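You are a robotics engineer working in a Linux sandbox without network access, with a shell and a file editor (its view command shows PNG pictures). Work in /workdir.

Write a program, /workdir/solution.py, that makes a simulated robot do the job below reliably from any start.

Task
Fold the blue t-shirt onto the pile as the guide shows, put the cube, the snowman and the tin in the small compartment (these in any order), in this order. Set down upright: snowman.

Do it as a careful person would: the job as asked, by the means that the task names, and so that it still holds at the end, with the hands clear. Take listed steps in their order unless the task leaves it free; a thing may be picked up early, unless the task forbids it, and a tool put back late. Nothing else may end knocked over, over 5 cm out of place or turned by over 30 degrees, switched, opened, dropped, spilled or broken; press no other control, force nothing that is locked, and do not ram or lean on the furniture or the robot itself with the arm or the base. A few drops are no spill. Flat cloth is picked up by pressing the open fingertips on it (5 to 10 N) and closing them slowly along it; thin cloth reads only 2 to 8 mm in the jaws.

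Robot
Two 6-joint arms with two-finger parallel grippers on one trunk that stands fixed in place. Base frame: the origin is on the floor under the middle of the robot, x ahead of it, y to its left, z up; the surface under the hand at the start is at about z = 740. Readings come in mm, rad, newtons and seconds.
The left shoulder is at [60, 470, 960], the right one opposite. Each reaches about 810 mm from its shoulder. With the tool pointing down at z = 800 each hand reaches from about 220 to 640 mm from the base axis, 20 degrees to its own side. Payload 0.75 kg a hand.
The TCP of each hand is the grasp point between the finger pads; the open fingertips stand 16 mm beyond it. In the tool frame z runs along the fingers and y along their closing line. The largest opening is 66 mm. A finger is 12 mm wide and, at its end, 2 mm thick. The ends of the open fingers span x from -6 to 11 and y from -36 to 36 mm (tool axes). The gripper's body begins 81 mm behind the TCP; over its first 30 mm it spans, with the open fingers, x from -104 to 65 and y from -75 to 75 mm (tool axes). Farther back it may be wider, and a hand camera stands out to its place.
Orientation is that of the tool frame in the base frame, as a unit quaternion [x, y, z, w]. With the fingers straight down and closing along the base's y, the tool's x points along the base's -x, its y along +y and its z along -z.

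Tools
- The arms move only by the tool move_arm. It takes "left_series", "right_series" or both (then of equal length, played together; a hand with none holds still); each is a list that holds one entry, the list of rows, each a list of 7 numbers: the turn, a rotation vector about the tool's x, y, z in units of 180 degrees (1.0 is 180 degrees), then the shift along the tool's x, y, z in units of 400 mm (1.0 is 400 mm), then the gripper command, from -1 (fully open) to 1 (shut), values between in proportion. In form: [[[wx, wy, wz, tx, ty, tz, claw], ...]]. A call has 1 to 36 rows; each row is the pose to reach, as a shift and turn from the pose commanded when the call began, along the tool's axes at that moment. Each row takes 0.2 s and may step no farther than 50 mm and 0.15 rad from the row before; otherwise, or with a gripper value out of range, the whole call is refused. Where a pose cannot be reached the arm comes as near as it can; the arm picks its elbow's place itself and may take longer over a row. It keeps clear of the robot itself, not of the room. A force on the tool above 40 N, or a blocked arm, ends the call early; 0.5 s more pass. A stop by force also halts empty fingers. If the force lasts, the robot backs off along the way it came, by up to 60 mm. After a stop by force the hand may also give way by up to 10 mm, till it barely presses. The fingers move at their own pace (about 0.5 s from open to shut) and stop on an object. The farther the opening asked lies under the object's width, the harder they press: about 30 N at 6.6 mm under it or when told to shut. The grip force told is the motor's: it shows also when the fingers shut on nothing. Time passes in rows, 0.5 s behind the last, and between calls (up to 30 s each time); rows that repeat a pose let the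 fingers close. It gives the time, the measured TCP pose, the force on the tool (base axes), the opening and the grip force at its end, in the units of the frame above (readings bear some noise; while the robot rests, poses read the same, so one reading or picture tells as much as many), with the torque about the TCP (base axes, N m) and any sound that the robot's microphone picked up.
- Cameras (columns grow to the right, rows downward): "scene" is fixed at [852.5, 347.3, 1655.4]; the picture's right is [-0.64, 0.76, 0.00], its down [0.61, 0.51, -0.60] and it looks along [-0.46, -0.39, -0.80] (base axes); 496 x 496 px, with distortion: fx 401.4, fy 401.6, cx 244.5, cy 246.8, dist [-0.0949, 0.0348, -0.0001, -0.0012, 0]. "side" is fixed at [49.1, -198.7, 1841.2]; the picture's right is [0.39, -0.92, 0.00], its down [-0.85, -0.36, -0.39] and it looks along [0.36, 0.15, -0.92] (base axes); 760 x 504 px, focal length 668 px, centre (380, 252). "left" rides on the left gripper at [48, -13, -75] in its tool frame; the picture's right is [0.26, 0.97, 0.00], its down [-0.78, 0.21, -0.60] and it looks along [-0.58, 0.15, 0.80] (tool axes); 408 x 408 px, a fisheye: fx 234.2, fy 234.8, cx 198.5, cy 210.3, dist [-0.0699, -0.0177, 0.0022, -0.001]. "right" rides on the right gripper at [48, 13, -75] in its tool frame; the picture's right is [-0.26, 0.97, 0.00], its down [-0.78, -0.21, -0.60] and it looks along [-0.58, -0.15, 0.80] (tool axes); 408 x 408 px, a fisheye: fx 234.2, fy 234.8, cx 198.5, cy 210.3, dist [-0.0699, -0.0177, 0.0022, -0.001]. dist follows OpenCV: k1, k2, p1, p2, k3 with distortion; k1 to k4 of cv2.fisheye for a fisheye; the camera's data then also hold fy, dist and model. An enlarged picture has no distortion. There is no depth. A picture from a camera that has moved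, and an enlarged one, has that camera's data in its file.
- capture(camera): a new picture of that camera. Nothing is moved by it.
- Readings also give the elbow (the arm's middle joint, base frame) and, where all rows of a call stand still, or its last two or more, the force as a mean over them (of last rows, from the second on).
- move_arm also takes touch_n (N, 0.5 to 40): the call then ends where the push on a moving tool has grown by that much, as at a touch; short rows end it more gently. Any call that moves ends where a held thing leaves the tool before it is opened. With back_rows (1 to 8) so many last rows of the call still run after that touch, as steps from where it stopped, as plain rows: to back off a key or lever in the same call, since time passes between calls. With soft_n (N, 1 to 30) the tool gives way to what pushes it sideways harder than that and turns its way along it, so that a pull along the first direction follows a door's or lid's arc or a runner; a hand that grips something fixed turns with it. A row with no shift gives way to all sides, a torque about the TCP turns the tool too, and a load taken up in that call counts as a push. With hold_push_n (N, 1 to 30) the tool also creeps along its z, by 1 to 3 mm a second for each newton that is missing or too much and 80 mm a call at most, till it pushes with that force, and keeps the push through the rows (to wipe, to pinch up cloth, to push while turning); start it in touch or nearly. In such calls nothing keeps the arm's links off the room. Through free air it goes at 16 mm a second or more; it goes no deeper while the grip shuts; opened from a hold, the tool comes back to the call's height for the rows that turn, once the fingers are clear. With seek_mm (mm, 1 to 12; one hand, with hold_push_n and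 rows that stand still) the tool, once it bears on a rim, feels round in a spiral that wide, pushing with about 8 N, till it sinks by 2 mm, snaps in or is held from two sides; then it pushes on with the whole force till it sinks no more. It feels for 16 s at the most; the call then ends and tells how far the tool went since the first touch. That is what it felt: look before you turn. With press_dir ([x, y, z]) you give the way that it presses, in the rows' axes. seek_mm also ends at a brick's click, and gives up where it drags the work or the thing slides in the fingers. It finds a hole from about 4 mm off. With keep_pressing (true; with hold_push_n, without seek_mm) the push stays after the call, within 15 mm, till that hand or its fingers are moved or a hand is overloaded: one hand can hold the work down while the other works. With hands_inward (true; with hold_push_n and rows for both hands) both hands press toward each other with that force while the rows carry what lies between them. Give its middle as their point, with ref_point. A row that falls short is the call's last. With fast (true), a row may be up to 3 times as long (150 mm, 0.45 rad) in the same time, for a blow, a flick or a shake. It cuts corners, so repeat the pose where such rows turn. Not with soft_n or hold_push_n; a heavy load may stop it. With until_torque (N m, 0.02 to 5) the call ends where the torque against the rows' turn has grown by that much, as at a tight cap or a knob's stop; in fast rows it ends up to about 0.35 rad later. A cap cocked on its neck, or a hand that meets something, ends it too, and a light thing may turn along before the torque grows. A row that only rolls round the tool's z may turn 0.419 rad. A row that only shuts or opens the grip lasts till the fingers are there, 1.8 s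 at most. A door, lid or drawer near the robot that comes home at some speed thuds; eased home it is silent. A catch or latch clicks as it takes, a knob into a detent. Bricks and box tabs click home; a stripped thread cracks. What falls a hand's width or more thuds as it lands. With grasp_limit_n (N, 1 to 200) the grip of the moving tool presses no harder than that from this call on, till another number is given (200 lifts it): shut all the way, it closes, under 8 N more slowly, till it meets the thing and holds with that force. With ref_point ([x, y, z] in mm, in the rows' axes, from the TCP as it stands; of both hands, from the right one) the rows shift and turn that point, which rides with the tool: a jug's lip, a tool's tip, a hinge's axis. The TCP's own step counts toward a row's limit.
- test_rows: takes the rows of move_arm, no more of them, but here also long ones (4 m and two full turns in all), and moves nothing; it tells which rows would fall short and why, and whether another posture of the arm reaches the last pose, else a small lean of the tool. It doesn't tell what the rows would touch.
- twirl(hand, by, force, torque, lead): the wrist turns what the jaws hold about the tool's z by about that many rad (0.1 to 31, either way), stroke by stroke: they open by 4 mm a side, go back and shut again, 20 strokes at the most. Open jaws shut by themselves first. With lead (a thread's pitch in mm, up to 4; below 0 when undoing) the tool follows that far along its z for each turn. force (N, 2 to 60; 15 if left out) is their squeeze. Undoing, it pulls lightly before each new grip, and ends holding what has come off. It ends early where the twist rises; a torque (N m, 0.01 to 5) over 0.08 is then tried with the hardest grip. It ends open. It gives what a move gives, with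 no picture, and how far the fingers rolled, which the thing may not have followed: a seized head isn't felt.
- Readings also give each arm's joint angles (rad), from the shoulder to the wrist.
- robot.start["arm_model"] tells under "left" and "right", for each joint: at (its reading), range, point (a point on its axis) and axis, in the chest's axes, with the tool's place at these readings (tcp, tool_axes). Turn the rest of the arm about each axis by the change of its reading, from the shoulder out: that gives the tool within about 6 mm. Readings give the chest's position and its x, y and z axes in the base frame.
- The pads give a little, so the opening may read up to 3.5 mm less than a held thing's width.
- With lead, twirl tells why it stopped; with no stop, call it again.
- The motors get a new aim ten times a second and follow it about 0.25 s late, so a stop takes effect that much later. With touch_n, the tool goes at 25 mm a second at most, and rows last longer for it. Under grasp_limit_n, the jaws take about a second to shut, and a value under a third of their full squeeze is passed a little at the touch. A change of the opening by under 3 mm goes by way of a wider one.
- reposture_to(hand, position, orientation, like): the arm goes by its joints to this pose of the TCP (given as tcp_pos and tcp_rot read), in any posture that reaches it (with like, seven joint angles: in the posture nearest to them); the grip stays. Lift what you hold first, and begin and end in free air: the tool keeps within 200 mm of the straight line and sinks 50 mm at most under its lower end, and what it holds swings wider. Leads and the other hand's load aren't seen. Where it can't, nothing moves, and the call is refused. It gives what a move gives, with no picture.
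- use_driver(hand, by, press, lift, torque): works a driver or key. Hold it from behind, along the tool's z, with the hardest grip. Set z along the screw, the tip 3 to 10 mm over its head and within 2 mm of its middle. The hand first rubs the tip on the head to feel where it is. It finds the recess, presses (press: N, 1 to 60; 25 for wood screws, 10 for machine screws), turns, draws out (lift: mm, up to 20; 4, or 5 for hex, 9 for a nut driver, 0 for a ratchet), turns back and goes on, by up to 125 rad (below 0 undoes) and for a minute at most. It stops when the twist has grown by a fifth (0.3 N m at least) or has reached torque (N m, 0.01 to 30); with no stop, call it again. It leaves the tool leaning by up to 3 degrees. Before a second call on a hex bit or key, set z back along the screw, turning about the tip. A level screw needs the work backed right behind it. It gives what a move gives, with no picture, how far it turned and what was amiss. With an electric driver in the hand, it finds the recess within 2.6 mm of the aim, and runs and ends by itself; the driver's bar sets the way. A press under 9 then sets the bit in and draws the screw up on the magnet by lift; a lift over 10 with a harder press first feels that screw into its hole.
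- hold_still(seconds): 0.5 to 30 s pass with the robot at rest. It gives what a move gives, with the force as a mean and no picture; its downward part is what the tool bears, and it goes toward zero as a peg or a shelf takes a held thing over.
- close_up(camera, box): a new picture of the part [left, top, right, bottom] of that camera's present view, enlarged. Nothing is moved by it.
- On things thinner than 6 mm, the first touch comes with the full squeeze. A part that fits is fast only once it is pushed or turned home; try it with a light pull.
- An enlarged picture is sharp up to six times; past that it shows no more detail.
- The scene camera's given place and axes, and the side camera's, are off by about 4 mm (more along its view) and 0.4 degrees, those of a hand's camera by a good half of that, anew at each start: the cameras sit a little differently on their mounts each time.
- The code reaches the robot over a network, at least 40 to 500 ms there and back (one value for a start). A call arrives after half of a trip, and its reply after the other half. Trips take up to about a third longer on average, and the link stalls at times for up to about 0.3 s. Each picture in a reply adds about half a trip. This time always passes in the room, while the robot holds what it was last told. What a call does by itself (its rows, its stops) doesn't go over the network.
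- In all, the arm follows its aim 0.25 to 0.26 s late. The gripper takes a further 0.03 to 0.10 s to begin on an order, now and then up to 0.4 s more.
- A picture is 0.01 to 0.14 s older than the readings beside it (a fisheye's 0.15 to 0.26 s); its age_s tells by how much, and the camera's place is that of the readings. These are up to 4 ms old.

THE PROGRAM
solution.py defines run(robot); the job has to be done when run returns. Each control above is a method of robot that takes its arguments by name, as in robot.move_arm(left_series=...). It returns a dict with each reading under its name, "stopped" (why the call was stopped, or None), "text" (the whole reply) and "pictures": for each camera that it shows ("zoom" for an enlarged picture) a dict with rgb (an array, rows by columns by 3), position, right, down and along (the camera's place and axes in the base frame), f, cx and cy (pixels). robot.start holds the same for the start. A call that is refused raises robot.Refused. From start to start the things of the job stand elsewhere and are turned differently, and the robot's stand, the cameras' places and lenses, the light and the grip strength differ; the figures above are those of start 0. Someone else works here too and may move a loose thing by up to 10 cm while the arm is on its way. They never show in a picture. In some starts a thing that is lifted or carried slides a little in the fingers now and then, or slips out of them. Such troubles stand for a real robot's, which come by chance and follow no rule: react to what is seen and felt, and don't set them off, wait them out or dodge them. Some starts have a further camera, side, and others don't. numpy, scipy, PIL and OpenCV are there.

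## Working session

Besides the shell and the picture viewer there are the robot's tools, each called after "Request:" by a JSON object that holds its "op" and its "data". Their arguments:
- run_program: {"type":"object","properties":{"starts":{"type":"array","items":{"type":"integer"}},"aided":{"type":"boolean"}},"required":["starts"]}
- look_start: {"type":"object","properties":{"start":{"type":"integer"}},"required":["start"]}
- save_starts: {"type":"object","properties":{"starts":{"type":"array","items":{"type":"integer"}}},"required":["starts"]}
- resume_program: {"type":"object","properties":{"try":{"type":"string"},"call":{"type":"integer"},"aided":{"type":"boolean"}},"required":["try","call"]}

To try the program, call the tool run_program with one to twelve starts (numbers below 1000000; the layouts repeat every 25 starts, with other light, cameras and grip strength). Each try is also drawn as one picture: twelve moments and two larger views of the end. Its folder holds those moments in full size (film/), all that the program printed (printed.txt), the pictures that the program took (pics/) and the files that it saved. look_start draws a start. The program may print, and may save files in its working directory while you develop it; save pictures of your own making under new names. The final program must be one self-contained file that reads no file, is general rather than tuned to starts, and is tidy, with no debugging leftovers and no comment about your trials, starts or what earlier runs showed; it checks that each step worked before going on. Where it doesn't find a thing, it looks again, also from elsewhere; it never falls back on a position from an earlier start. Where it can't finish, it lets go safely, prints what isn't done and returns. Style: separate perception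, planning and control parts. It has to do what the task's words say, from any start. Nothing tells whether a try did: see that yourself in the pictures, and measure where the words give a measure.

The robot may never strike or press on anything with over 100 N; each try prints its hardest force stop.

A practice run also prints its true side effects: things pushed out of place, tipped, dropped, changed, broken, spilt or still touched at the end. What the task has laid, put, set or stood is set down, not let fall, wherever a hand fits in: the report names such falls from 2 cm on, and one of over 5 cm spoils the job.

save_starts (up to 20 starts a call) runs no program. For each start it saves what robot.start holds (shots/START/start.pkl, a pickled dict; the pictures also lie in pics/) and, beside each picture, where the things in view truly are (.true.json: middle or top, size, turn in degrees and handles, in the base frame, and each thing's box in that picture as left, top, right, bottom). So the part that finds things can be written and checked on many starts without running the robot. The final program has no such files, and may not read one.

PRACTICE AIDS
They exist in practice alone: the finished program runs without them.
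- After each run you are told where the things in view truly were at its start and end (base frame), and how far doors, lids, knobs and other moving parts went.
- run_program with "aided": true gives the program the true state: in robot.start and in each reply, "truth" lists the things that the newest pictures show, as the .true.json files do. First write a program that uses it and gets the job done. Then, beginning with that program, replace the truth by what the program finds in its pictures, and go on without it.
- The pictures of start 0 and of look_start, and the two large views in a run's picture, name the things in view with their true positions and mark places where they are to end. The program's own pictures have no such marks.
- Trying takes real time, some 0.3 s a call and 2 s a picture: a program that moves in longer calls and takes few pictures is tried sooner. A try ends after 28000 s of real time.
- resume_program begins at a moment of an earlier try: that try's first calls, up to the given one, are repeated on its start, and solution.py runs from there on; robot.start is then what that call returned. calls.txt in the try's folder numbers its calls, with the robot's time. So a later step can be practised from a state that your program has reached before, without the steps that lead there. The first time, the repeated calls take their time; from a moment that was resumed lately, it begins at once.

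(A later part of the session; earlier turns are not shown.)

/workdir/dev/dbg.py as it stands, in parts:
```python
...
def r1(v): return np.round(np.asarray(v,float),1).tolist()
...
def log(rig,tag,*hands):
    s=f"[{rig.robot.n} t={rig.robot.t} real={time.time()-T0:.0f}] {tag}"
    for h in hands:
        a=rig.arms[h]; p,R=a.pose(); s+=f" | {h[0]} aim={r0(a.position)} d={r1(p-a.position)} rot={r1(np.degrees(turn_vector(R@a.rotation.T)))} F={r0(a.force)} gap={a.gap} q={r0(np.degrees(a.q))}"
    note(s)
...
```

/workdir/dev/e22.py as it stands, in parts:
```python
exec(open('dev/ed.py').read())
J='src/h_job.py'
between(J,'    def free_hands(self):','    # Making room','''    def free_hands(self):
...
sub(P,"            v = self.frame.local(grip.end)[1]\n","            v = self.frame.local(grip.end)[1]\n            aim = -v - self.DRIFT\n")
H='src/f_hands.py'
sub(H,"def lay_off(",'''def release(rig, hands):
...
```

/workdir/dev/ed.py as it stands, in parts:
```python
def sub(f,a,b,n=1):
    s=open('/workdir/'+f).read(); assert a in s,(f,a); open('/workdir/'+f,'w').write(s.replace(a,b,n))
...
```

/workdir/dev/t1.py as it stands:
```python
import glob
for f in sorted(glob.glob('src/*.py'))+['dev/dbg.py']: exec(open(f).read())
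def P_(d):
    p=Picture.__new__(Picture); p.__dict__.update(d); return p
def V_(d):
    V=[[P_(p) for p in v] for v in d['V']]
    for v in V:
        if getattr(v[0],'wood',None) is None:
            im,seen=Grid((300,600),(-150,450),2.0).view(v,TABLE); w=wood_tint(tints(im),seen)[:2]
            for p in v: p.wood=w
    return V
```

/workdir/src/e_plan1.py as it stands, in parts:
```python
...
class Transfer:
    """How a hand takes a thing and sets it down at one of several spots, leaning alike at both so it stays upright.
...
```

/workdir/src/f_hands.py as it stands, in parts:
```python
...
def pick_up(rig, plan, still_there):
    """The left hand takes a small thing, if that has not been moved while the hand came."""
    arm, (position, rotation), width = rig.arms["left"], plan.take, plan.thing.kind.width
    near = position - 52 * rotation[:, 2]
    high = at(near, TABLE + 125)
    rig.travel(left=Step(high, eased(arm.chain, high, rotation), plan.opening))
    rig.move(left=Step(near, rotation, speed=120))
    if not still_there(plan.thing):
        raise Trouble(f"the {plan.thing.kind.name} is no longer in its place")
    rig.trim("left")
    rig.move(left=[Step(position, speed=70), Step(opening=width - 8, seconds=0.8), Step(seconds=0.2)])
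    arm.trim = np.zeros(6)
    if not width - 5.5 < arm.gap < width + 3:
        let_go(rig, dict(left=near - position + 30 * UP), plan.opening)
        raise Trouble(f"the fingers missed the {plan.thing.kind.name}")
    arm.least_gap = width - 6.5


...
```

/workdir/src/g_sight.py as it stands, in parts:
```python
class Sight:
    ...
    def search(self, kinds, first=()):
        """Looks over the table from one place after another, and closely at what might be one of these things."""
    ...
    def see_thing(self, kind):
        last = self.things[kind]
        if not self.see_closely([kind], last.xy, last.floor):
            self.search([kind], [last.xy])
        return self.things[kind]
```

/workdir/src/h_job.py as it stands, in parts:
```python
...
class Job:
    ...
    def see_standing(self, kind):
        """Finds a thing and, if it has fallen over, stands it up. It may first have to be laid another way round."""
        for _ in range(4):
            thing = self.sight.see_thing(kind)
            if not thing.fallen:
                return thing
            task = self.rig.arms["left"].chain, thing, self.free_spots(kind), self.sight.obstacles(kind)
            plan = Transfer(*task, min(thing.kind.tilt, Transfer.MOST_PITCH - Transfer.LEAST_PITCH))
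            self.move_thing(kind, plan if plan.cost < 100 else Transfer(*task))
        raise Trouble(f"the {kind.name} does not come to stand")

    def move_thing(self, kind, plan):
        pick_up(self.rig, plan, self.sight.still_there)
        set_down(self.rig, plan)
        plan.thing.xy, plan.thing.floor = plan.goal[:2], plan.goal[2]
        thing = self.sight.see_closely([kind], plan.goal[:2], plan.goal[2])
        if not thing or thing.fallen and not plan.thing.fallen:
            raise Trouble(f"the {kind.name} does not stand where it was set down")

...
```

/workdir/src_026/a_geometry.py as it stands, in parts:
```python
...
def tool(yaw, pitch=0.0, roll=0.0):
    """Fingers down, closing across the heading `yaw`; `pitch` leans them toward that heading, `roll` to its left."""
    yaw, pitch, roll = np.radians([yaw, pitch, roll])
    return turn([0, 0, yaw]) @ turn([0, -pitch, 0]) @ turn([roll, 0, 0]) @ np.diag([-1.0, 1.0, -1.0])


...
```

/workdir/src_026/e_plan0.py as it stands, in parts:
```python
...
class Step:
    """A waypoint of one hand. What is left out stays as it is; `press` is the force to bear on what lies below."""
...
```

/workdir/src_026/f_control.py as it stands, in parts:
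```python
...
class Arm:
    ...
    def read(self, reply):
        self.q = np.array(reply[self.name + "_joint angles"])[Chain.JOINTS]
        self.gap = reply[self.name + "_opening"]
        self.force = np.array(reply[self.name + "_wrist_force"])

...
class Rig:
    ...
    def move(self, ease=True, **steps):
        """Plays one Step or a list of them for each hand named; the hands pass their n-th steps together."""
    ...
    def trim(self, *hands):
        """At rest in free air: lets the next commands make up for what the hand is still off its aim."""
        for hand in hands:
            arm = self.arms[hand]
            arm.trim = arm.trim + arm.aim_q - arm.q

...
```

Request:
{"op": "run_program", "data": {"starts": [135,126,127,128,130,131,141,145], "aided": true}}

```text
start 135: the program ran to its end; ended at 277 s after 185 calls; force stops 0; side effects: none; picture: runs/029_start135/film.png
truly, at the start (base frame, mm): blue baby t-shirt middle [427.0, -124.0, 760.0], its own corners (two of the hem, then the upper outer ends) [[386.0, -97.0, 741.0], [417.0, -105.0, 742.0], [370.0, -86.0, 743.0], [450.0, -182.0, 741.0]], the middle of its top edge [444.0, -57.0, 742.0], 28% lying open; cube middle [530.0, 238.0, 758.0], turned 173.0 degrees; small compartment top [573.0, -389.0, 744.0], turned -94.0 degrees; snowman middle [594.0, 25.0, 771.0], turned -3.0 degrees; tin middle [321.0, 318.0, 752.0], turned -135.0 degrees; folded teal baby t-shirt middle [411.0, -383.0, 774.0], turned -93.0 degrees; folded red baby t-shirt middle [419.0, -383.0, 754.0], turned -95.0 degrees
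truly, at the end (base frame, mm): blue baby t-shirt middle [427.0, -124.0, 760.0], its own corners (two of the hem, then the upper outer ends) [[386.0, -97.0, 741.0], [417.0, -105.0, 742.0], [370.0, -86.0, 743.0], [450.0, -182.0, 741.0]], the middle of its top edge [444.0, -57.0, 742.0], 28% lying open; cube middle [544.0, 392.0, 758.0], turned 171.0 degrees; small compartment top [573.0, -389.0, 744.0], turned -94.0 degrees; snowman middle [345.0, 377.0, 771.0], turned -17.0 degrees; tin middle [321.0, 318.0, 752.0], turned -135.0 degrees; folded teal baby t-shirt middle [411.0, -383.0, 774.0], turned -93.0 degrees; folded red baby t-shirt middle [419.0, -383.0, 754.0], turned -95.0 degrees; brown gift hamper middle [459.0, -381.0, 752.0], turned -94.0 degrees

start 126: the program ran to its end; ended at 480 s after 249 calls; force stops 0; side effects: none; picture: runs/029_start126/film.png
truly, at the start (base frame, mm): blue baby t-shirt middle [435.0, -105.0, 760.0], its own corners (two of the hem, then the upper outer ends) [[400.0, -70.0, 741.0], [429.0, -84.0, 742.0], [386.0, -56.0, 743.0], [447.0, -166.0, 741.0]], the middle of its top edge [464.0, -41.0, 742.0], 29% lying open; cube middle [404.0, 295.0, 758.0], turned 91.0 degrees; small compartment top [601.0, -447.0, 744.0], turned -116.0 degrees; snowman middle [294.0, 238.0, 771.0], turned -119.0 degrees; tin middle [444.0, 97.0, 752.0], turned 144.0 degrees; folded teal baby t-shirt middle [453.0, -381.0, 774.0], turned -114.0 degrees; folded red baby t-shirt middle [461.0, -384.0, 754.0], turned -117.0 degrees; brown gift hamper middle [499.0, -397.0, 752.0], turned -116.0 degrees
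truly, at the end (base frame, mm): blue baby t-shirt middle [435.0, -105.0, 760.0], its own corners (two of the hem, then the upper outer ends) [[400.0, -70.0, 741.0], [429.0, -84.0, 742.0], [386.0, -56.0, 743.0], [447.0, -166.0, 741.0]], the middle of its top edge [464.0, -41.0, 742.0], 29% lying open; cube middle [404.0, 295.0, 758.0], turned 91.0 degrees; small compartment top [598.0, -487.0, 744.0], turned -116.0 degrees; snowman middle [362.0, 393.0, 771.0], turned 175.0 degrees; tin middle [538.0, 392.0, 752.0], turned 180.0 degrees; folded teal baby t-shirt middle [451.0, -420.0, 774.0], turned -115.0 degrees; folded red baby t-shirt middle [459.0, -423.0, 754.0], turned -118.0 degrees; brown gift hamper middle [496.0, -437.0, 752.0], turned -116.0 degrees; folding guide middle [841.0, -260.0, 873.0], turned -100.0 degrees

start 127: the program ran to its end; ended at 356 s after 256 calls; force stops 0; side effects: none; picture: runs/029_start127/film.png
truly, at the start (base frame, mm): blue baby t-shirt middle [510.0, -116.0, 760.0], its own corners (two of the hem, then the upper outer ends) [[462.0, -107.0, 741.0], [494.0, -102.0, 742.0], [442.0, -103.0, 743.0], [554.0, -160.0, 741.0]], the middle of its top edge [499.0, -47.0, 742.0], 28% lying open; cube middle [433.0, 159.0, 758.0], turned 166.0 degrees; small compartment top [606.0, -390.0, 744.0], turned -88.0 degrees; snowman middle [462.0, 319.0, 771.0], turned 121.0 degrees; tin middle [561.0, 71.0, 752.0], turned 70.0 degrees; folded teal baby t-shirt middle [444.0, -402.0, 774.0], turned -86.0 degrees; folded red baby t-shirt middle [453.0, -396.0, 754.0], turned -89.0 degrees; brown gift hamper middle [492.0, -395.0, 752.0], turned -88.0 degrees
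truly, at the end (base frame, mm): blue baby t-shirt middle [510.0, -116.0, 760.0], its own corners (two of the hem, then the upper outer ends) [[462.0, -107.0, 741.0], [494.0, -102.0, 742.0], [442.0, -103.0, 743.0], [554.0, -160.0, 741.0]], the middle of its top edge [499.0, -47.0, 742.0], 28% lying open; cube middle [392.0, 393.0, 758.0], turned 167.0 degrees; small compartment top [606.0, -390.0, 744.0], turned -88.0 degrees; snowman middle [397.0, 574.0, 771.0], turned -137.0 degrees; tin middle [573.0, 393.0, 752.0], turned 48.0 degrees; folded teal baby t-shirt middle [444.0, -402.0, 774.0], turned -86.0 degrees; folded red baby t-shirt middle [453.0, -396.0, 754.0], turned -89.0 degrees; brown gift hamper middle [492.0, -395.0, 752.0], turned -88.0 degrees

start 128: the program ran to its end; ended at 284 s after 214 calls; force stops 0; side effects: none; picture: runs/029_start128/film.png
truly, at the start (base frame, mm): blue baby t-shirt middle [404.0, -33.0, 760.0], its own corners (two of the hem, then the upper outer ends) [[361.0, -9.0, 741.0], [392.0, -15.0, 742.0], [343.0, 1.0, 743.0], [432.0, -88.0, 741.0]], the middle of its top edge [414.0, 36.0, 742.0], 28% lying open; cube middle [403.0, 265.0, 758.0], turned 93.0 degrees; small compartment top [555.0, -360.0, 744.0], turned -85.0 degrees; snowman middle [402.0, 355.0, 771.0], turned 91.0 degrees; tin middle [314.0, 231.0, 752.0], turned 147.0 degrees
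truly, at the end (base frame, mm): blue baby t-shirt middle [404.0, -33.0, 760.0], its own corners (two of the hem, then the upper outer ends) [[361.0, -9.0, 741.0], [392.0, -15.0, 742.0], [343.0, 1.0, 743.0], [432.0, -88.0, 741.0]], the middle of its top edge [414.0, 36.0, 742.0], 28% lying open; cube middle [514.0, 386.0, 758.0], turned 79.0 degrees; small compartment top [551.0, -387.0, 744.0], turned -85.0 degrees; snowman middle [364.0, 377.0, 771.0], turned 55.0 degrees; tin middle [307.0, 304.0, 752.0], turned 143.0 degrees; folded teal baby t-shirt middle [390.0, -406.0, 774.0], turned -84.0 degrees; folded red baby t-shirt middle [399.0, -398.0, 754.0], turned -87.0 degrees; brown gift hamper middle [438.0, -397.0, 752.0], turned -85.0 degrees

start 130: the program ran to its end; ended at 403 s after 253 calls; force stops 0; side effects: none; picture: runs/029_start130/film.png
truly, at the start (base frame, mm): blue baby t-shirt middle [485.0, -51.0, 760.0], its own corners (two of the hem, then the upper outer ends) [[440.0, -30.0, 741.0], [472.0, -34.0, 742.0], [422.0, -22.0, 743.0], [516.0, -105.0, 741.0]], the middle of its top edge [491.0, 18.0, 742.0], 28% lying open; cube middle [298.0, 136.0, 758.0], turned 11.0 degrees; small compartment top [580.0, -380.0, 744.0], turned -80.0 degrees; snowman middle [566.0, 354.0, 771.0], turned 39.0 degrees; tin middle [531.0, 209.0, 752.0], turned -26.0 degrees; folded teal baby t-shirt middle [421.0, -413.0, 774.0], turned -79.0 degrees; folded red baby t-shirt middle [430.0, -402.0, 754.0], turned -81.0 degrees; brown gift hamper middle [468.0, -399.0, 752.0], turned -80.0 degrees
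truly, at the end (base frame, mm): blue baby t-shirt middle [485.0, -51.0, 760.0], its own corners (two of the hem, then the upper outer ends) [[440.0, -30.0, 741.0], [472.0, -34.0, 742.0], [422.0, -22.0, 743.0], [516.0, -105.0, 741.0]], the middle of its top edge [491.0, 18.0, 742.0], 28% lying open; cube middle [330.0, 393.0, 758.0], turned 74.0 degrees; small compartment top [580.0, -380.0, 744.0], turned -80.0 degrees; snowman middle [520.0, 541.0, 771.0], turned 127.0 degrees; tin middle [453.0, 391.0, 752.0], turned -7.0 degrees; folded teal baby t-shirt middle [421.0, -413.0, 774.0], turned -79.0 degrees; folded red baby t-shirt middle [430.0, -402.0, 754.0], turned -81.0 degrees; brown gift hamper middle [468.0, -399.0, 752.0], turned -80.0 degrees

start 131: the program ran to its end; ended at 367 s after 241 calls; force stops 0; side effects: none; picture: runs/029_start131/film.png
truly, at the start (base frame, mm): blue baby t-shirt middle [514.0, -40.0, 760.0], its own corners (two of the hem, then the upper outer ends) [[465.0, -35.0, 741.0], [496.0, -28.0, 742.0], [445.0, -32.0, 743.0], [560.0, -81.0, 741.0]], the middle of its top edge [498.0, 28.0, 742.0], 28% lying open; cube middle [564.0, 110.0, 758.0], turned 4.0 degrees; small compartment top [580.0, -464.0, 744.0], turned -86.0 degrees; snowman middle [416.0, 139.0, 771.0], turned -87.0 degrees; tin middle [500.0, 186.0, 752.0], turned -116.0 degrees; folded teal baby t-shirt middle [418.0, -481.0, 774.0], turned -85.0 degrees; folded red baby t-shirt middle [428.0, -474.0, 754.0], turned -87.0 degrees; brown gift hamper middle [466.0, -473.0, 752.0], turned -86.0 degrees
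truly, at the end (base frame, mm): blue baby t-shirt middle [514.0, -40.0, 760.0], its own corners (two of the hem, then the upper outer ends) [[465.0, -35.0, 741.0], [496.0, -28.0, 742.0], [445.0, -32.0, 743.0], [560.0, -81.0, 741.0]], the middle of its top edge [498.0, 28.0, 742.0], 28% lying open; cube middle [601.0, 451.0, 758.0], turned -2.0 degrees; small compartment top [580.0, -464.0, 744.0], turned -86.0 degrees; snowman middle [369.0, 389.0, 771.0], turned 177.0 degrees; tin middle [512.0, 391.0, 752.0], turned -96.0 degrees; folded teal baby t-shirt middle [418.0, -481.0, 774.0], turned -85.0 degrees; folded red baby t-shirt middle [428.0, -474.0, 754.0], turned -87.0 degrees; brown gift hamper middle [466.0, -473.0, 752.0], turned -86.0 degrees

start 141: the program ran to its end; ended at 371 s after 249 calls; force stops 0; side effects: none; picture: runs/029_start141/film.png
truly, at the start (base frame, mm): blue baby t-shirt middle [493.0, -101.0, 760.0], its own corners (two of the hem, then the upper outer ends) [[447.0, -82.0, 741.0], [479.0, -84.0, 742.0], [429.0, -75.0, 743.0], [528.0, -152.0, 741.0]], the middle of its top edge [495.0, -31.0, 742.0], 28% lying open; cube middle [282.0, 168.0, 758.0], turned -54.0 degrees; small compartment top [583.0, -357.0, 744.0], turned -80.0 degrees; snowman middle [314.0, 95.0, 771.0], turned 157.0 degrees; tin middle [318.0, -21.0, 752.0], turned 170.0 degrees; folded teal baby t-shirt middle [424.0, -390.0, 774.0], turned -79.0 degrees; folded red baby t-shirt middle [433.0, -379.0, 754.0], turned -81.0 degrees; brown gift hamper middle [471.0, -377.0, 752.0], turned -80.0 degrees
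truly, at the end (base frame, mm): blue baby t-shirt middle [493.0, -101.0, 760.0], its own corners (two of the hem, then the upper outer ends) [[447.0, -82.0, 741.0], [479.0, -84.0, 742.0], [429.0, -75.0, 743.0], [528.0, -152.0, 741.0]], the middle of its top edge [495.0, -31.0, 742.0], 28% lying open; cube middle [325.0, 391.0, 758.0], turned -16.0 degrees; small compartment top [581.0, -385.0, 744.0], turned -80.0 degrees; snowman middle [452.0, 390.0, 771.0], turned -74.0 degrees; tin middle [568.0, 393.0, 752.0], turned -139.0 degrees; folded teal baby t-shirt middle [422.0, -418.0, 774.0], turned -79.0 degrees; folded red baby t-shirt middle [431.0, -407.0, 754.0], turned -81.0 degrees; brown gift hamper middle [469.0, -404.0, 752.0], turned -80.0 degrees

start 145: the program ran to its end; ended at 216 s after 172 calls; force stops 0; side effects: none; picture: runs/029_start145/film.png
truly, at the start (base frame, mm): blue baby t-shirt middle [393.0, -76.0, 760.0], its own corners (two of the hem, then the upper outer ends) [[347.0, -58.0, 741.0], [379.0, -59.0, 742.0], [329.0, -50.0, 743.0], [428.0, -127.0, 741.0]], the middle of its top edge [395.0, -6.0, 742.0], 28% lying open; cube middle [380.0, 339.0, 758.0], turned -122.0 degrees; small compartment top [647.0, -418.0, 744.0], turned -94.0 degrees; snowman middle [547.0, 331.0, 771.0], turned 51.0 degrees; tin middle [518.0, 245.0, 752.0], turned -132.0 degrees; folded teal baby t-shirt middle [484.0, -412.0, 774.0], turned -93.0 degrees; folded red baby t-shirt middle [493.0, -412.0, 754.0], turned -96.0 degrees; brown gift hamper middle [533.0, -410.0, 752.0], turned -94.0 degrees
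truly, at the end (base frame, mm): blue baby t-shirt middle [393.0, -76.0, 760.0], its own corners (two of the hem, then the upper outer ends) [[347.0, -58.0, 741.0], [379.0, -59.0, 742.0], [329.0, -50.0, 743.0], [428.0, -127.0, 741.0]], the middle of its top edge [395.0, -6.0, 742.0], 28% lying open; cube middle [380.0, 339.0, 758.0], turned -122.0 degrees; small compartment top [647.0, -418.0, 744.0], turned -94.0 degrees; snowman middle [458.0, 314.0, 771.0], turned 54.0 degrees; tin middle [488.0, 420.0, 752.0], turned -108.0 degrees; folded teal baby t-shirt middle [484.0, -412.0, 774.0], turned -93.0 degrees; folded red baby t-shirt middle [493.0, -412.0, 754.0], turned -96.0 degrees; brown gift hamper middle [533.0, -410.0, 752.0], turned -94.0 degrees; folding guide middle [750.0, 15.0, 873.0], turned -93.0 degrees
```

```bash
cd /workdir; for n in 135 126 127 128 130 131 141 145; do echo == $n; grep -E "lastlook.*False False|^plan.*snowman|^!!|tipped|Error" runs/029_start$n/log.txt | cut -c1-110 | tail -12; done; echo; grep -A12 "plan.*snowman" runs/029_start135/log.txt | head -40 | cut -c1-170
```

```text
== 135
plan swing0 tilt0 snowman cost=35 lean=40 yaw=-45->-57 goal=[421, 391, 740]
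plan swing50 tilt0 snowman cost=13 lean=8 yaw=-0->-20 goal=[387, 276, 743]
lastlook snowman False False 0.0 [-8.0, -8.0] ([345, 377, 771], -17.0, 0)
!! pick_up: Trouble('the snowman is no longer in its place')
tipped the snowman is no longer in its place
== 126
plan swing0 tilt0 snowman cost=3 lean=0 yaw=-45->-16 goal=[331, 391, 740]
lastlook snowman False False 0.01 [4.5, 0.5] ([296, 289, 771], -125.0, 0)
!! pick_up: Trouble('the snowman is no longer in its place')
plan swing0 tilt0 snowman cost=3 lean=0 yaw=-30->-16 goal=[331, 391, 740]
plan swing50 tilt0 snowman cost=25 lean=8 yaw=-30->53 goal=[362, 85, 743]
tipped the snowman does not stand where it was set down
plan swing96 tilt101 snowman cost=56 lean=54 yaw=-136->75 goal=[365, 391, 740]
== 127
lastlook tin False False 0.0 [-8.0, -8.0] ([628, 99, 752], 71.0, 0)
!! pick_up: Trouble('the tin is no longer in its place')
plan swing-50 tilt0 snowman cost=10 lean=0 yaw=-30->-140 goal=[415, 132, 743]
tipped the snowman does not stand where it was set down
plan swing0 tilt101 snowman cost=17 lean=0 yaw=8->-77 goal=[515, 571, 740]
plan swing0 tilt101 snowman cost=8 lean=0 yaw=-17->-76 goal=[455, 571, 740]
plan swing96 tilt101 snowman cost=42 lean=54 yaw=69->107 goal=[395, 571, 740]
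== 128
!! pick_up: Trouble('the fingers missed the tin')
plan swing45 tilt0 snowman cost=26 lean=23 yaw=-60->-64 goal=[346, 201, 743]
tipped the snowman does not stand where it was set down
plan swing45 tilt45 snowman cost=88 lean=3 yaw=99->75 goal=[365, 391, 740]
== 130
plan swing-50 tilt0 snowman cost=11 lean=0 yaw=-0->-140 goal=[445, 232, 743]
tipped the snowman does not stand where it was set down
plan swing0 tilt101 snowman cost=17 lean=0 yaw=0->-89 goal=[515, 481, 740]
plan swing0 tilt101 snowman cost=8 lean=0 yaw=-34->-85 goal=[515, 511, 740]
plan swing0 tilt101 snowman cost=8 lean=0 yaw=36->-81 goal=[515, 541, 740]
plan swing96 tilt101 snowman cost=41 lean=54 yaw=-48->99 goal=[515, 541, 740]
!! park: Trouble('the snowman does not come to stand')
== 131
plan swing0 tilt0 snowman cost=5 lean=0 yaw=-45->-13 goal=[391, 391, 740]
plan swing45 tilt0 snowman cost=23 lean=23 yaw=30->-3 goal=[467, 188, 743]
tipped the snowman does not stand where it was set down
plan swing0 tilt45 snowman cost=10 lean=0 yaw=-44->-103 goal=[395, 391, 740]
plan swing45 tilt45 snowman cost=40 lean=3 yaw=114->75 goal=[365, 391, 740]
== 141
plan swing0 tilt0 snowman cost=7 lean=0 yaw=-60->-11 goal=[451, 391, 740]
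plan swing50 tilt0 snowman cost=13 lean=8 yaw=-0->-104 goal=[452, 204, 743]
tipped the snowman does not stand where it was set down
plan swing0 tilt101 snowman cost=12 lean=0 yaw=-78->-101 goal=[455, 391, 740]
plan swing96 tilt101 snowman cost=42 lean=54 yaw=52->-101 goal=[455, 391, 740]
== 145
plan swing-50 tilt0 snowman cost=7 lean=0 yaw=-30->-92 goal=[531, 224, 743]
lastlook snowman False False 0.0 [-8.0, -8.0] ([458, 314, 771], 54.0, 0)
!! pick_up: Trouble('the snowman is no longer in its place')
tipped the snowman is no longer in its place

plan swing0 tilt0 snowman cost=35 lean=40 yaw=-45->-57 goal=[421, 391, 740]
lastlook snowman False True 0.75 [-8.0, 5.5] ([594, 25, 771], -3.0, 0)
[141 t=216.6 real=308] picked snowman | l aim=[596, 22, 755] d=[4.0, -0.8, 6.5] rot=[-0.8, 0.0, 0.8] F=[-6, 3, 2] gap=37.6 q=[39, 61, 55, 8, 24, -11]
[145 t=227.6 real=321] set
  snowman look17 r=45 [423, 393, 0] s=1.13 true=([424, 392, 771], -15.0, 0)
  snowman look17 r=45 [380, 386, 5] s=0.54 true=([424, 392, 771], -15.0, 0)
  snowman look17 r=45 [394, 373, 31] s=0.53 true=([424, 392, 771], -15.0, 0)
[151 t=234.7 real=333] hamper look18 [456, -378, -4] c=0.30 true=([459, -381, 752], -94.0, 0)
plan swing50 tilt0 snowman cost=13 lean=8 yaw=-0->-20 goal=[387, 276, 743]
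lastlook snowman False False 0.0 [-8.0, -8.0] ([345, 377, 771], -17.0, 0)
!! pick_up: Trouble('the snowman is no longer in its place')
tipped the snowman is no longer in its place
[155 t=238.8 real=339] park
  tin look19 r=45 [322, 319, 0] s=0.99 true=([321, 318, 752], -135.0, 0)
[158 t=242.7 real=344] park
  snowman look21 r=230 [345, 378, 0] s=1.05 true=([345, 377, 771], -17.0, 0)
  tin look22 r=45 [318, 332, 0] s=0.41 true=([321, 318, 752], -135.0, 0)
  snowman look22 r=45 [344, 378, 0] s=1.13 true=([345, 377, 771], -17.0, 0)
  snowman look22 r=45 [326, 339, 70] s=0.61 true=([345, 377, 771], -17.0, 0)
  snowman look22 r=45 [308, 372, 10] s=0.52 true=([345, 377, 771], -17.0, 0)
[170 t=258.2 real=369] park
```

```bash
cd /workdir && python3 - <<'E'
exec(open('dev/t1.py').read())
import re
rows=[]
for f in sorted(glob.glob('runs/02[5689]_start*/log.txt')):
    L=open(f).read().split('\n'); plan=None
    for l in L:
        m=re.search(r'^plan .*lean=(\d+) yaw=(-?\d+)',l)
        if m: plan=int(m[1]),int(m[2])
        m=re.search(r'picked (\w+) \| l aim=(\[.*?\]) d=(\[.*?\]).*gap=([\d.]+) q=(\[.*?\])',l)
        if m:
            R=tool(plan[1],plan[0]); d=np.array(eval(m[3]))@R
            rows.append((m[1],plan[0],*d,f[5:17],m[2],m[5]))
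A=np.array([r[1:5] for r in rows]); print(len(A))
for lo,hi in((0,9),(10,29),(30,60)):
    a=A[(A[:,0]>=lo)&(A[:,0]<=hi)]; print(lo,hi,len(a),'mean',a[:,1:].mean(0).round(1),'sd',a[:,1:].std(0).round(1))
for r in sorted(rows,key=lambda r:-abs(r[2]))[:14]: print(r[0],r[1],r1(r[2:5]),*r[5:])
E
```

```text
121
0 9 90 mean [1.5 0.  1.7] sd [1.7 1.  1.4]
10 29 23 mean [-2.2 -0.1 -0.3] sd [2.6 1.4 1.1]
30 60 8 mean [ 0.3 -1.   0.5] sd [3.  2.4 1.9]
snowman 40 [-6.8, 2.3, -2.8] 029_start135 [596, 22, 755] [39, 61, 55, 8, 24, -11]
tin 0 [5.7, 0.1, 5.0] 028_start126 [452, 96, 752] [45, 52, 65, -5, 66, -3]
tin 10 [-5.4, 1.7, -2.4] 026_start126 [543, 391, 752] [10, 37, 94, -4, 40, -9]
tin 10 [-5.2, 0.3, -1.1] 026_start141 [577, 391, 752] [6, 42, 84, 7, 46, -6]
snowman 10 [-5.1, -1.0, 0.1] 028_start130 [566, 354, 753] [14, 41, 86, -1, 41, -1]
tin 0 [4.5, -1.2, 3.9] 026_start136 [524, 146, 752] [37, 57, 54, -2, 68, 1]
tin 20 [-4.4, 0.5, -2.5] 026_start136 [579, 419, 752] [8, 37, 96, -8, 25, 7]
tin 5 [-4.3, -0.1, -2.0] 026_start143 [495, 86, 752] [40, 56, 55, 3, 63, -2]
tin 15 [-4.3, 1.2, 0.9] 026_start146 [456, 390, 752] [10, 25, 120, 2, 21, -6]
tin 10 [-4.1, -0.2, -0.3] 026_start143 [539, 393, 752] [8, 37, 95, 5, 37, -6]
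snowman 0 [4.1, 0.1, 2.0] 026_start141 [456, 392, 753] [8, 30, 108, 5, 45, -2]
snowman 8 [-4.0, -0.3, 1.0] 029_start126 [329, 392, 753] [17, 13, 142, 1, 19, -23]
tin 0 [3.9, -0.5, 3.0] 028_start145 [512, 246, 752] [27, 45, 79, 0, 55, 1]
tin 0 [3.8, -0.8, 2.3] 028_start130 [528, 210, 752] [30, 50, 68, -2, 61, 1]
```

```bash
cd /workdir && python3 - <<'E'
import sys; sys.path.insert(0,'dev')
from ed import *
f='src/f_hands.py'
sub(f,'''    rig.trim("left")
    rig.move(left=[Step(position, speed=70), Step(opening=width''','''    rig.trim("left")
    rig.move(left=Step(position - 14 * rotation[:, 2], speed=70))
    rig.trim("left")
    rig.move(left=[Step(position, speed=70), Step(opening=width''')
f='src/h_job.py'
sub(f,'''        for _ in range(4):
            thing = self.sight.see_thing(kind)
            if not thing.fallen:
                return thing
''','''        thing = self.sight.see_thing(kind)
        for _ in range(5):
            if not thing.fallen:
                return thing
''')
sub(f,'''            self.move_thing(kind, plan if plan.cost < 100 else Transfer(*task))
''','''            self.move_thing(kind, plan if plan.cost < 100 else Transfer(*task))
            thing = self.sight.things[kind]
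''')
E
awk 'length>120{print FILENAME":"FNR": "length}' src/*.py; cat src/b_calib.py src/c_cloth.py | sed -n 1,400p
```

```text
src/d_things.py:87: 121
src/d_things.py:175: 121
src/e_plan1.py:45: 123
src/e_plan1.py:264: 121
src/f_hands.py:74: 123
src/f_hands.py:85: 122
src/f_hands.py:164: 123
src/h_job.py:51: 122
src/h_job.py:52: 122
src/h_job.py:199: 121
# ======================================================================================================================
# Perception: the table's grain, and where the hands truly are
# ======================================================================================================================

def grow(mask, radius):
    """The mask grown by a radius in pixels, or shrunk by a negative one."""
    size = 2 * int(round(abs(radius))) + 1
    disc = cv2.getStructuringElement(cv2.MORPH_ELLIPSE, (size, size))
    return (cv2.dilate if radius > 0 else cv2.erode)(mask.astype(np.uint8), disc) > 0


def tints(image, blur=1.0):
    """Per pixel: the logarithms of red over green, of green over blue and of green."""
    logs = np.log(cv2.GaussianBlur(image.astype(np.float32), (0, 0), blur) + 3)
    return np.stack([logs[..., 0] - logs[..., 1], logs[..., 1] - logs[..., 2], logs[..., 1]], -1)


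def wood_tint(tint, seen):
    warm = seen & (tint[..., 0] > 0.03) & (tint[..., 1] > 0.08) & (tint[..., 2] > 3.9) & (tint[..., 2] < 5.35)
    return np.median(tint[warm][::7], axis=0) if warm.sum() > 100 else np.array([0.15, 0.28, 5.0])


def wood_mask(image, seen):
    tint = tints(image, 1.5)
    off = tint - wood_tint(tint, seen)
    return seen & (np.abs(off[..., 0]) < 0.07) & (np.abs(off[..., 1]) < 0.11) & (off[..., 2] > -0.55)


def grain(image, seen):
    """The fine pattern of the bare wood in a top view, and where the wood is bare."""
    bare = grow(wood_mask(image, seen), -3)
    weight = bare.astype(np.float32)
    grey = np.log(image.astype(np.float32).sum(-1) + 15) * weight
    fine, coarse = [cv2.GaussianBlur(grey, (0, 0), s) / (cv2.GaussianBlur(weight, (0, 0), s) + 1e-6) for s in (1, 4.5)]
    return np.clip(fine - coarse, -0.03, 0.03) * weight, bare


class TableMap:
    """The table's grain as the scene camera shows it. A hand's picture of it tells where that hand is.

    The scene camera sits off its given pose by `x`: a shift along its own axes, and a turn.
    """

    SPREAD = np.array([4, 4, 12, 0.007, 0.007, 0.007])

    def __init__(self, scene):
        self.scene, self.x = scene, np.zeros(len(self.SPREAD))
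        self.grid = Grid((150, 850), (-650, 750))
        self.pattern = np.zeros(self.grid.shape, np.float32)
        self.known = np.zeros(self.grid.shape, bool)

    def add(self, pictures):
        pattern, bare = grain(*self.grid.view(pictures, TABLE))
        fresh = bare & ~self.known
        self.pattern[fresh] = pattern[fresh]
        self.known |= bare

    def true_places(self, points, x):
        rays = np.insert(points, 2, TABLE, axis=-1) - self.scene.position
        return on_table(self.scene.position + self.scene.axes @ x[:3], turn(x[3:]), rays)

    def matches(self, picture, search, half):
        """Table points where the picture puts a patch of grain, and where the map has that patch."""
        low = np.maximum(picture.position[:2].round() - 260, self.grid.xy(self.grid.shape[::-1]))
        high = np.minimum(picture.position[:2].round() + 260, self.grid.corner)
        grid = Grid((low[0], high[0]), (low[1], high[1]))
        left, top = self.grid.pixels(grid.corner).astype(int)
        window = np.s_[top:top + grid.shape[0], left:left + grid.shape[1]]
        reference, known = self.pattern[window], self.known[window]
        image, seen = grid.view([picture], TABLE)
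        offset = grid.points(TABLE) - picture.position
        pattern, bare = grain(image, seen & (np.hypot(offset[..., 0], offset[..., 1]) < -1.25 * offset[..., 2]))
        pairs, reach = [], half + search
        for i in range(reach, grid.shape[0] - reach, 14):
            for j in range(reach, grid.shape[1] - reach, 14):
                patch = np.s_[i - half:i + half, j - half:j + half]
                if not bare[i, j] or bare[patch].mean() < 0.9 or known[patch].mean() < 0.8:
                    continue
                score = cv2.matchTemplate(reference[i - reach:i + reach, j - reach:j + reach], pattern[patch],
                                          cv2.TM_CCOEFF_NORMED)
                a, b = np.unravel_index(score.argmax(), score.shape)
                if score[a, b] > 0.35 and 0 < a < 2 * search and 0 < b < 2 * search:
                    fine = [0.5 * (s[0] - s[2]) / (s[0] - 2 * s[1] + s[2] - 1e-9)
                            for s in (score[a, b - 1:b + 2], score[a - 1:a + 2, b])]
                    pairs.append([(j, i), (j + b - search + fine[0], i + a - search + fine[1])])
        pairs = grid.xy(np.array(pairs).reshape(-1, 2, 2))
        return pairs[:, 0], pairs[:, 1]

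    def locate(self, picture, searches):
        """Fits the picture's pose to the map. Gives rays in the camera's axes with the points they show, or None."""
        picture.position[:2] += picture.position[:2] - self.true_places(picture.position[None, :2], self.x)[0]
        for search in searches:
            shown, true = self.matches(picture, search, 22 if search > 6 else 18)
            if len(shown) < 15:
                return None
            _, agree = cv2.findHomography(shown, true, cv2.RANSAC, 3.0 if search > 6 else 2.0)
            if agree is None or agree.sum() < 12:
                return None
            agree = agree[:, 0] > 0
            rays = unit(np.c_[shown[agree], np.full(agree.sum(), TABLE)] - picture.position) @ picture.axes
            true = true[agree]

            def misfit(x):
                miss = on_table(picture.position + x[:3], turn(x[3:]) @ picture.axes, rays) - true
                return np.r_[miss.ravel(), x[:3] / 30, x[3:] / 0.15]

            x = least_squares(misfit, np.zeros(6), loss="soft_l1", f_scale=0.5, x_scale=[1] * 3 + [0.005] * 3).x
            picture.position, picture.axes = picture.position + x[:3], turn(x[3:]) @ picture.axes
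        return (rays, true) if agree.sum() >= 30 and agree.mean() > 0.75 else None


def on_table(position, axes, rays):
    """Where a camera's rays meet the table."""
    rays = rays @ np.swapaxes(axes, -1, -2)
    position = position[..., None, :]
    return (position + rays * (TABLE - position[..., 2:]) / rays[..., 2:])[..., :2]


class Calibration:
    """From an arm's joint readings to its true pose: joint offsets, sag, and the mounts of the arm and its camera."""

    SPREAD = np.array([0.04, 0.015, 0.015, 0.08, 0.04, 0.06, 0.002, 0.004, 0.01,
                       2, 2, 2, 0.005, 0.005, 0.002, 2.5, 2.5, 2.5, 0.004, 0.004, 0.004])
    PIVOT = np.array([400.0, 0.0, TABLE])
    SAMPLES = 40

    def __init__(self, chain, q, picture):
        self.chain = chain
        tip, rot = chain.forward(q)[:2]
        self.camera_place, self.camera_axes = (picture.position - tip) @ rot, rot.T @ picture.axes
        self.x = np.zeros(len(self.SPREAD))
        self.sightings = []

    def offsets(self, q, x):
        return x[:6] + self.chain.weight_torques(q) * np.array([0, x[6], x[7], 0, x[8], 0])

    def pose(self, q, x=None):
        x = self.x if x is None else x
        tip, rot = self.chain.forward(q + self.offsets(q, x))[:2]
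        mount = turn(x[12:15])
        return self.PIVOT + x[9:12] + (tip - self.PIVOT) @ mount.T, mount @ rot

    def camera(self, q, x=None):
        x = self.x if x is None else x
        tip, rot = self.pose(q, x)
        return tip + rot @ (self.camera_place + x[15:18]), rot @ turn(x[18:21]) @ self.camera_axes

    def readings(self, position, rotation, near):
        """The joint readings, close to `near`, at which the hand truly has this pose."""
        mount = turn(self.x[12:15])
        position = self.PIVOT + (position - self.PIVOT - self.x[9:12]) @ mount
        true = self.chain.inverse(position, mount.T @ rotation, near + self.x[:6])
        return true - self.offsets(true - self.x[:6], self.x)

    def note(self, q, rays, points):
        pick = np.linspace(0, len(rays) - 1, self.SAMPLES).astype(int)
        self.sightings.append((q, rays[pick], points[pick]))


def fit_sightings(table, calibrations):
    """Finds how the scene camera and the arms are off, from all that the hands' cameras have seen of the table."""
    parts = [table] + [calibration for calibration in calibrations if calibration.sightings]
    spread, cuts = np.concatenate([part.SPREAD for part in parts]), np.cumsum([len(part.x) for part in parts])[:-1]
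    sightings = [[np.array(column) for column in zip(*part.sightings)] for part in parts[1:]]

    def misfit(y):
        scene, *arms = np.split(y * spread, cuts)
        misses = [on_table(*part.camera(qs, x), rays) - table.true_places(points, scene)
                  for part, x, (qs, rays, points) in zip(parts[1:], arms, sightings)]
        return np.r_[0.4 * np.concatenate(misses).ravel(), y]

    fit = least_squares(misfit, np.concatenate([part.x for part in parts]) / spread, loss="soft_l1", max_nfev=12)
    for part, x in zip(parts, np.split(fit.x * spread, cuts)):
        part.x = x


# ======================================================================================================================
# Perception: cloth
# ======================================================================================================================

SHIRT_COLOUR, PILE_COLOUR, ROBOT_COLOUR = range(3)


def colour_masks(picture):
    """Channels that tell how far each pixel is the blue shirt, the pile's top, and the robot."""
    tint = tints(picture.rgb, 0.8)
    red, yellow = np.moveaxis(tint[..., :2] - picture.wood, -1, 0)
    bare = (np.abs(red) < 0.08) & (np.abs(yellow) < 0.1)
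    light = tint[..., 2] - np.percentile(tint[bare, 2] if bare.sum() > 500 else tint[..., 2], 75)
    cool = red < -0.3
    blue = cool & (yellow < 0.46 * red)
    dark = (light < -1.1) & ~cool & (red < 0.55)
    return np.dstack([blue, cool & ~blue, dark]).astype(np.uint8) * 255


def largest(mask):
    count, labels, stats, _ = cv2.connectedComponentsWithStats(mask.astype(np.uint8))
    return labels == 1 + stats[1:, cv2.CC_STAT_AREA].argmax() if count > 1 else mask


def footprint(grid, views, z, colour=SHIRT_COLOUR):
    """Where every view that sees the level z shows this colour."""
    shown, denied = np.zeros(grid.shape, bool), np.zeros(grid.shape, bool)
    points = grid.points(z)
    for picture in [picture for view in views for picture in view]:
        masks, seen = picture.sample(points, colour_masks(picture))
        inside = masks[..., colour] > 127
        shown |= seen & inside
        denied |= seen & ~inside & ~grow(masks[..., ROBOT_COLOUR] > 127, 2)
    return shown & ~denied


def filled(mask):
    contours, _ = cv2.findContours(mask.astype(np.uint8), cv2.RETR_EXTERNAL, cv2.CHAIN_APPROX_NONE)
    return cv2.drawContours(np.zeros(mask.shape, np.uint8), contours, -1, 1, -1) > 0


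def evenly(outline):
    """An outline smoothed, running anticlockwise, with one point to the millimetre."""
    line = sum(np.roll(outline, shift, 0) for shift in range(-2, 3)) / 5
    line = line if cv2.contourArea(line.astype(np.float32), True) > 0 else line[::-1]
    run = np.r_[0, np.cumsum(np.linalg.norm(np.diff(line, axis=0), axis=1))]
    return np.array([np.interp(np.arange(0, run[-1]), run, column) for column in line.T]).T


def bends_of(outline):
    """By how many degrees an outline turns at each of its points; above zero at a corner that points outward."""
    chords = np.roll(outline, -13, 0) - outline
    headings = np.degrees(np.arctan2(chords[:, 1], chords[:, 0]))
    return wrap(headings - np.roll(headings, 13))


class Shape:
    """An outline on the table, as the points inside it, one to the square millimetre, in a frame of its own."""

    def __init__(self, points, frame):
        self.points = points
        self.set_frame(frame)

    def set_frame(self, frame):
        self.frame = frame
        self.u, self.v = frame.local(self.points).T

    def along(self, v):
        """The least and the greatest u on the line v; not numbers where it misses the shape."""
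        u = self.u[np.abs(self.v - v) < 1.5]
        return np.array([u.min(), u.max()] if len(u) > 8 else [np.nan, np.nan])

    def across(self, u):
        v = self.v[np.abs(self.u - u) < 1.5]
        return np.array([v.min(), v.max()] if len(v) > 8 else [np.nan, np.nan])

    def centre_on_sides(self, first, last):
        """Lays the u axis midway between the sides, as they run between two values of u. Gives their distance."""
        stations = np.linspace(first, last, 12)
        sides = np.array([self.across(u) for u in stations])
        known = ~np.isnan(sides[:, 0])
        if known.sum() < 4:
            return 0.0
        slope, offset = np.polyfit(stations[known], sides[known].mean(1), 1)
        self.set_frame(Frame(self.frame.world(0, offset), self.frame.angle + np.degrees(np.arctan(slope))))
        return float(np.median(np.diff(sides[known])))


class Shirt(Shape):
    """The blue shirt. Where its hem shows, `width` is the hem's and the frame runs from its middle into the body."""

    def __init__(self, grid, views, z=TABLE + 4):
        blue = largest(footprint(grid, views, z))
        whole = grow(grow(filled(blue), -2), 2)
        if whole.sum() < 4000:
            raise Trouble("the blue t-shirt is not in sight")
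        points = grid.where(whole)
        super().__init__(points, Frame(points.mean(0), 0))
        contours, _ = cv2.findContours(whole.astype(np.uint8), cv2.RETR_EXTERNAL, cv2.CHAIN_APPROX_NONE)
        self.outline = evenly(grid.xy(max(contours, key=len)[:, 0]))
        self.bends = bends_of(self.outline)
        self.print_shows = (whole & ~blue).sum() > 250
        self.width = self.length = None

    def square_end(self, widths, angles, depth=70.0):
        """Looks for an end of the outline that is square and of a width in this range, and sets the frame there."""
        sparse, best = self.points[::7], (0.965, None)
        for angle in angles:
            u, v = Frame((0, 0), angle).local(sparse).T
            end = np.partition(u, 40)[40]
            band = v[(u > end + 10) & (u < end + depth)]
            low, high = np.percentile(band, [2, 98]) @ np.array([[98, -2], [-2, 98]]) / 96
            fill = 7 * (u < end + depth).sum() / ((high - low) * depth)
            if widths[0] < high - low < widths[1] and fill > best[0]:
                best = fill, Frame(Frame((0, 0), angle).world(end, (low + high) / 2), angle)
        if best[1] is not None:
            self.set_frame(best[1])
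            self.length = self.u[np.abs(self.v) < 60].max()
            self.width = self.centre_on_sides(15, 170 if self.length > 290 else depth + 10)
            self.set_frame(Frame(self.frame.world(np.nanmedian([self.along(v)[0] for v in range(-60, 61, 20)]), 0),
                                 self.frame.angle))
            self.length = self.u[np.abs(self.v) < 60].max()
        return best[1] is not None

    def on_outline(self, *indices):
        return self.outline[np.array(indices) % len(self.outline)]

    def is_corner(self, index, least):
        """Whether the outline has a corner there that points outward."""
        near = np.take(self.bends, index + np.arange(-14, 15), mode="wrap")
        return near[14] >= max(near.max(), least)

    def corners(self, least):
        """Pairs of indices of neighbouring corners."""
        corners = [index for index in np.flatnonzero(self.bends > least) if self.is_corner(index, least)]
        return zip(corners, corners[1:] + [index + len(self.outline) for index in corners[:1]])

    def cuffs(self):
        """The sleeves' ends that lie flat in the outline, as indices of the corner at the underarm and the other."""
        cuffs = []
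        for a, b in self.corners(38):
            before, first, second, after = self.on_outline(a - 60, a, b, b + 60)
            if 42 < norm(second - first) < 86 and b - a < 1.14 * norm(second - first):
                flares = np.array([first - before, after - second]) @ unit(second - first)
                if flares.min() < 30 and np.ptp(flares) > 6:
                    cuffs.append((a, b) if flares[0] > flares[1] else (b, a))
        return cuffs

    def sticks_out(self, *indices):
        """Whether these points of the outline end a part that is no wider than a sleeve."""
        middle = self.on_outline(*indices).mean(0)
        return (np.linalg.norm(self.points - middle, axis=1) < 70).sum() < 6100

    def collar(self):
        """The indices of the collar's two tips, where the outline shows it between long, sloping shoulders."""
        for a, b in self.corners(22):
            first, second = self.on_outline(a, b)
            frame = Frame((first + second) / 2, heading(second - first) - 90)
            dips = -frame.local(self.on_outline(*range(a, b)))[:, 0]
            hollow = 60 < norm(second - first) < 100 and 5 < dips.max() < 26 and dips.mean() > 0.5 * dips.max()
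            tops = [frame.local(self.on_outline(*(tip + side * np.array([0, 60, 110])))) * (-1, side)
                    for tip, side in ((a, -1), (b, 1))]
            slopes = np.array([[90 - heading(run) for run in np.diff(top, axis=0)] for top in tops])
            if hollow and (slopes > (3, -25)).all() and (slopes < (55, 65)).all():
                return a, b
        return None

    def straight_run(self, index, sense, most, least=20):
        """How far the outline runs on from a corner before it bends again, and that bend."""
        bends = np.take(self.bends, index + sense * np.arange(least, most + 12), mode="wrap")
        first = int(np.argmax(np.r_[(bends < -20) | (bends > 36), True]))
        if first >= most - least:
            return most, 0.0
        sharpest = first + np.abs(bends[first:first + 12]).argmax()
        return least + sharpest, bends[sharpest]

    def sleeve(self, side):
        """The points, as u and v, of what lies beyond the body on its left (1) or right (-1) side."""
        beyond = (side * self.v > self.width / 2 + 10) & (self.u > 60)
        return np.c_[self.u[beyond], self.v[beyond]]

    def sleeve_step(self, side):
        """With the shoulders folded down over the body: how far a sleeve's underside sticks out past its top edge."""
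        tops = np.array([self.along(side * (self.width / 2 + out))[0] for out in range(7, 62, 2)])
        tops = tops[~np.isnan(tops)]
        return (np.maximum.accumulate(tops) - tops).max() if len(tops) >= 15 else np.inf

    def tips(self):
        """The corners that stick out of the outline, the farthest first, each with the way into the cloth."""
        sparse = self.points[::3]
        hull = cv2.convexHull(sparse.astype(np.float32))[:, 0]
        tips = []
        for point in hull[np.argsort(-np.linalg.norm(hull - sparse.mean(0), axis=1))]:
            if all(norm(point - other) > 55 for other, _ in tips):
                tips.append((point, self.inward(point)))
        return tips

    def inward(self, point):
        return unit(self.points[np.linalg.norm(self.points - point, axis=1) < 35].mean(0) - point)
```

```bash
cd /workdir && for d in runs/02[56]_start*; do echo "== $d $(grep -E '^fold_in' $d/log.txt | awk '{printf "%s %s %s; ", substr($2,1,1),substr($3,1,4),$4}')"; grep -E "^pile[0-9]" $d/log.txt | cut -c1-200; done; sed -n 1,40p dev/v33.py
```

```text
== runs/025_start131 
== runs/026_start126 l cuff 72.0; r cuff 70.9; 
pile0 look 48 over [1, 4, -9, -9] angle -3 fill 0.88 [] top 815.0 corners [[65, -78], [60, 72], [-85, 75], [-85, -76]] neck [74, -12]
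== runs/026_start127 l cuff 72.0; r cuff 76.0; 
pile0 look 36 over [-1, 9, -8, -10] angle 0 fill 0.89 [] top 817.0 corners [[69, -86], [61, 73], [-81, 69], [-86, -79]] neck [71, -18]
== runs/026_start128 l cuff 72.0; r cuff 64.0; 
pile0 look 35 over [-1, 2, -1, 13] angle -5 fill 0.87 [] top 815.0 corners [[51, -88], [84, 67], [-83, 89], [-85, -76]] neck [75, 6]
== runs/026_start130 l cuff 72.0; r cuff 73.9; 
pile0 look 35 over [3, -5, -5, 9] angle -3 fill 0.87 [] top 816.0 corners [[76, -62], [79, 67], [-84, 91], [-88, -74]] neck [74, -3]
== runs/026_start131 l cuff 72.0; r cuff 76.4; 
pile0 look 35 over [-2, 7, -6, 4] angle 2 fill 0.86 [] top 815.0 corners [[70, -82], [52, 94], [-87, 77], [-71, -83]] neck [76, -2]
== runs/026_start134 l cuff 72.0; r cuff 73.2; 
pile0 look 33 over [-8, 11, 1, -4] angle -4 fill 0.84 [] top 819.0 corners [[88, 50], [-61, 80], [-86, -70], [77, -70]] neck [75, -19]
== runs/026_start135 
== runs/026_start136 l cuff 72.0; r cuff 80.0; l cuff 72.0; r cuff 65.0; 
pile0 look 50 over [4, 5, -9, -2] angle -6 fill 0.86 [] top 815.0 corners [[80, 58], [-78, 77], [-96, -64], [50, -86]] neck [75, -9]
== runs/026_start141 l cuff 72.0; r cuff 73.7; l cuff 72.0; r cuff 73.0; 
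pile0 look 34 over [5, 10, -8, 19] angle -3 fill 0.8 ["it is not of the pile's size", 'it is not square'] top 815.0 corners [[75, 73], [-51, 104], [-98, -53], [47, -98]] neck [70, -4]
pile1 look 57 over [0, 10, 0, -4] angle -2 fill 0.85 [] top 817.0 corners [[74, -81], [60, 84], [-78, 82], [-81, -79]] neck [77, -20]
== runs/026_start143 l cuff 72.0; r cuff 79.5; 
pile0 look 36 over [-8, 9, 0, -10] angle 0 fill 0.86 [] top 817.0 corners [[79, 69], [-73, 70], [-83, -82], [78, -79]] neck [86, -18]
== runs/026_start145 l cuff 72.0; l hem_ 72.0; r cuff 69.7; 
== runs/026_start146 l cuff 72.0; r cuff 75.5; 
pile0 look 35 over [0, 10, -7, 1] angle 2 fill 0.85 [] top 815.0 corners [[74, -76], [60, 79], [-85, 66], [-87, -89]] neck [79, -19]
exec(open('dev/t1.py').read())
import sys
def shirt(d,k):
    L=pickle.load(open(f'{d}/look{k:03d}.pkl','rb')); return Shirt(Grid.around(L['look'][0],290),V_(L)),L
rows=[]
for run in sys.argv[1:]:
  for d in sorted(glob.glob(f'runs/{run}_start*')):
    lines=open(d+'/log.txt').read().split('\n'); last=None; flat=None
    for i,l in enumerate(lines):
        m=re.search(r'top\d+ look(\d+)',l)
        if m: last=int(m[1])
        if l.startswith('fold_in left cuff') and lines[i-1].startswith('hem'):
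            s,_=shirt(d,last); s.square_end((222,278),range(360)); flat=s
            cu={side:r0(s.frame.local(cuff_grip(s,side).end)*(1,side)) for side in (1,-1)}
            out=f"{d[5:]} w={s.width:.0f} cuffs {cu[1]} {cu[-1]}"
        if l.startswith('fold_in') and flat is not None:
            nxt=next((re.search(r'top\d+ look(\d+)',x) for x in lines[i+1:i+9] if re.search(r'top\d+ look(\d+)',x)),None)
            if nxt is None: continue
            s,_=shirt(d,int(nxt[1])); s.set_frame(flat.frame)
            E=np.nan_to_num(np.array([s.across(u) for u in (30,110,190,270)]))
            gap=re.findall(r'gap=([\d.]+)',lines[i+1])
            out+=f"\n   {l[8:19]} gap{gap} L{r0(E[:,1])} R{r0(E[:,0])}"
        if l.startswith('packet') and flat is not None: print(out,l); flat=None
```

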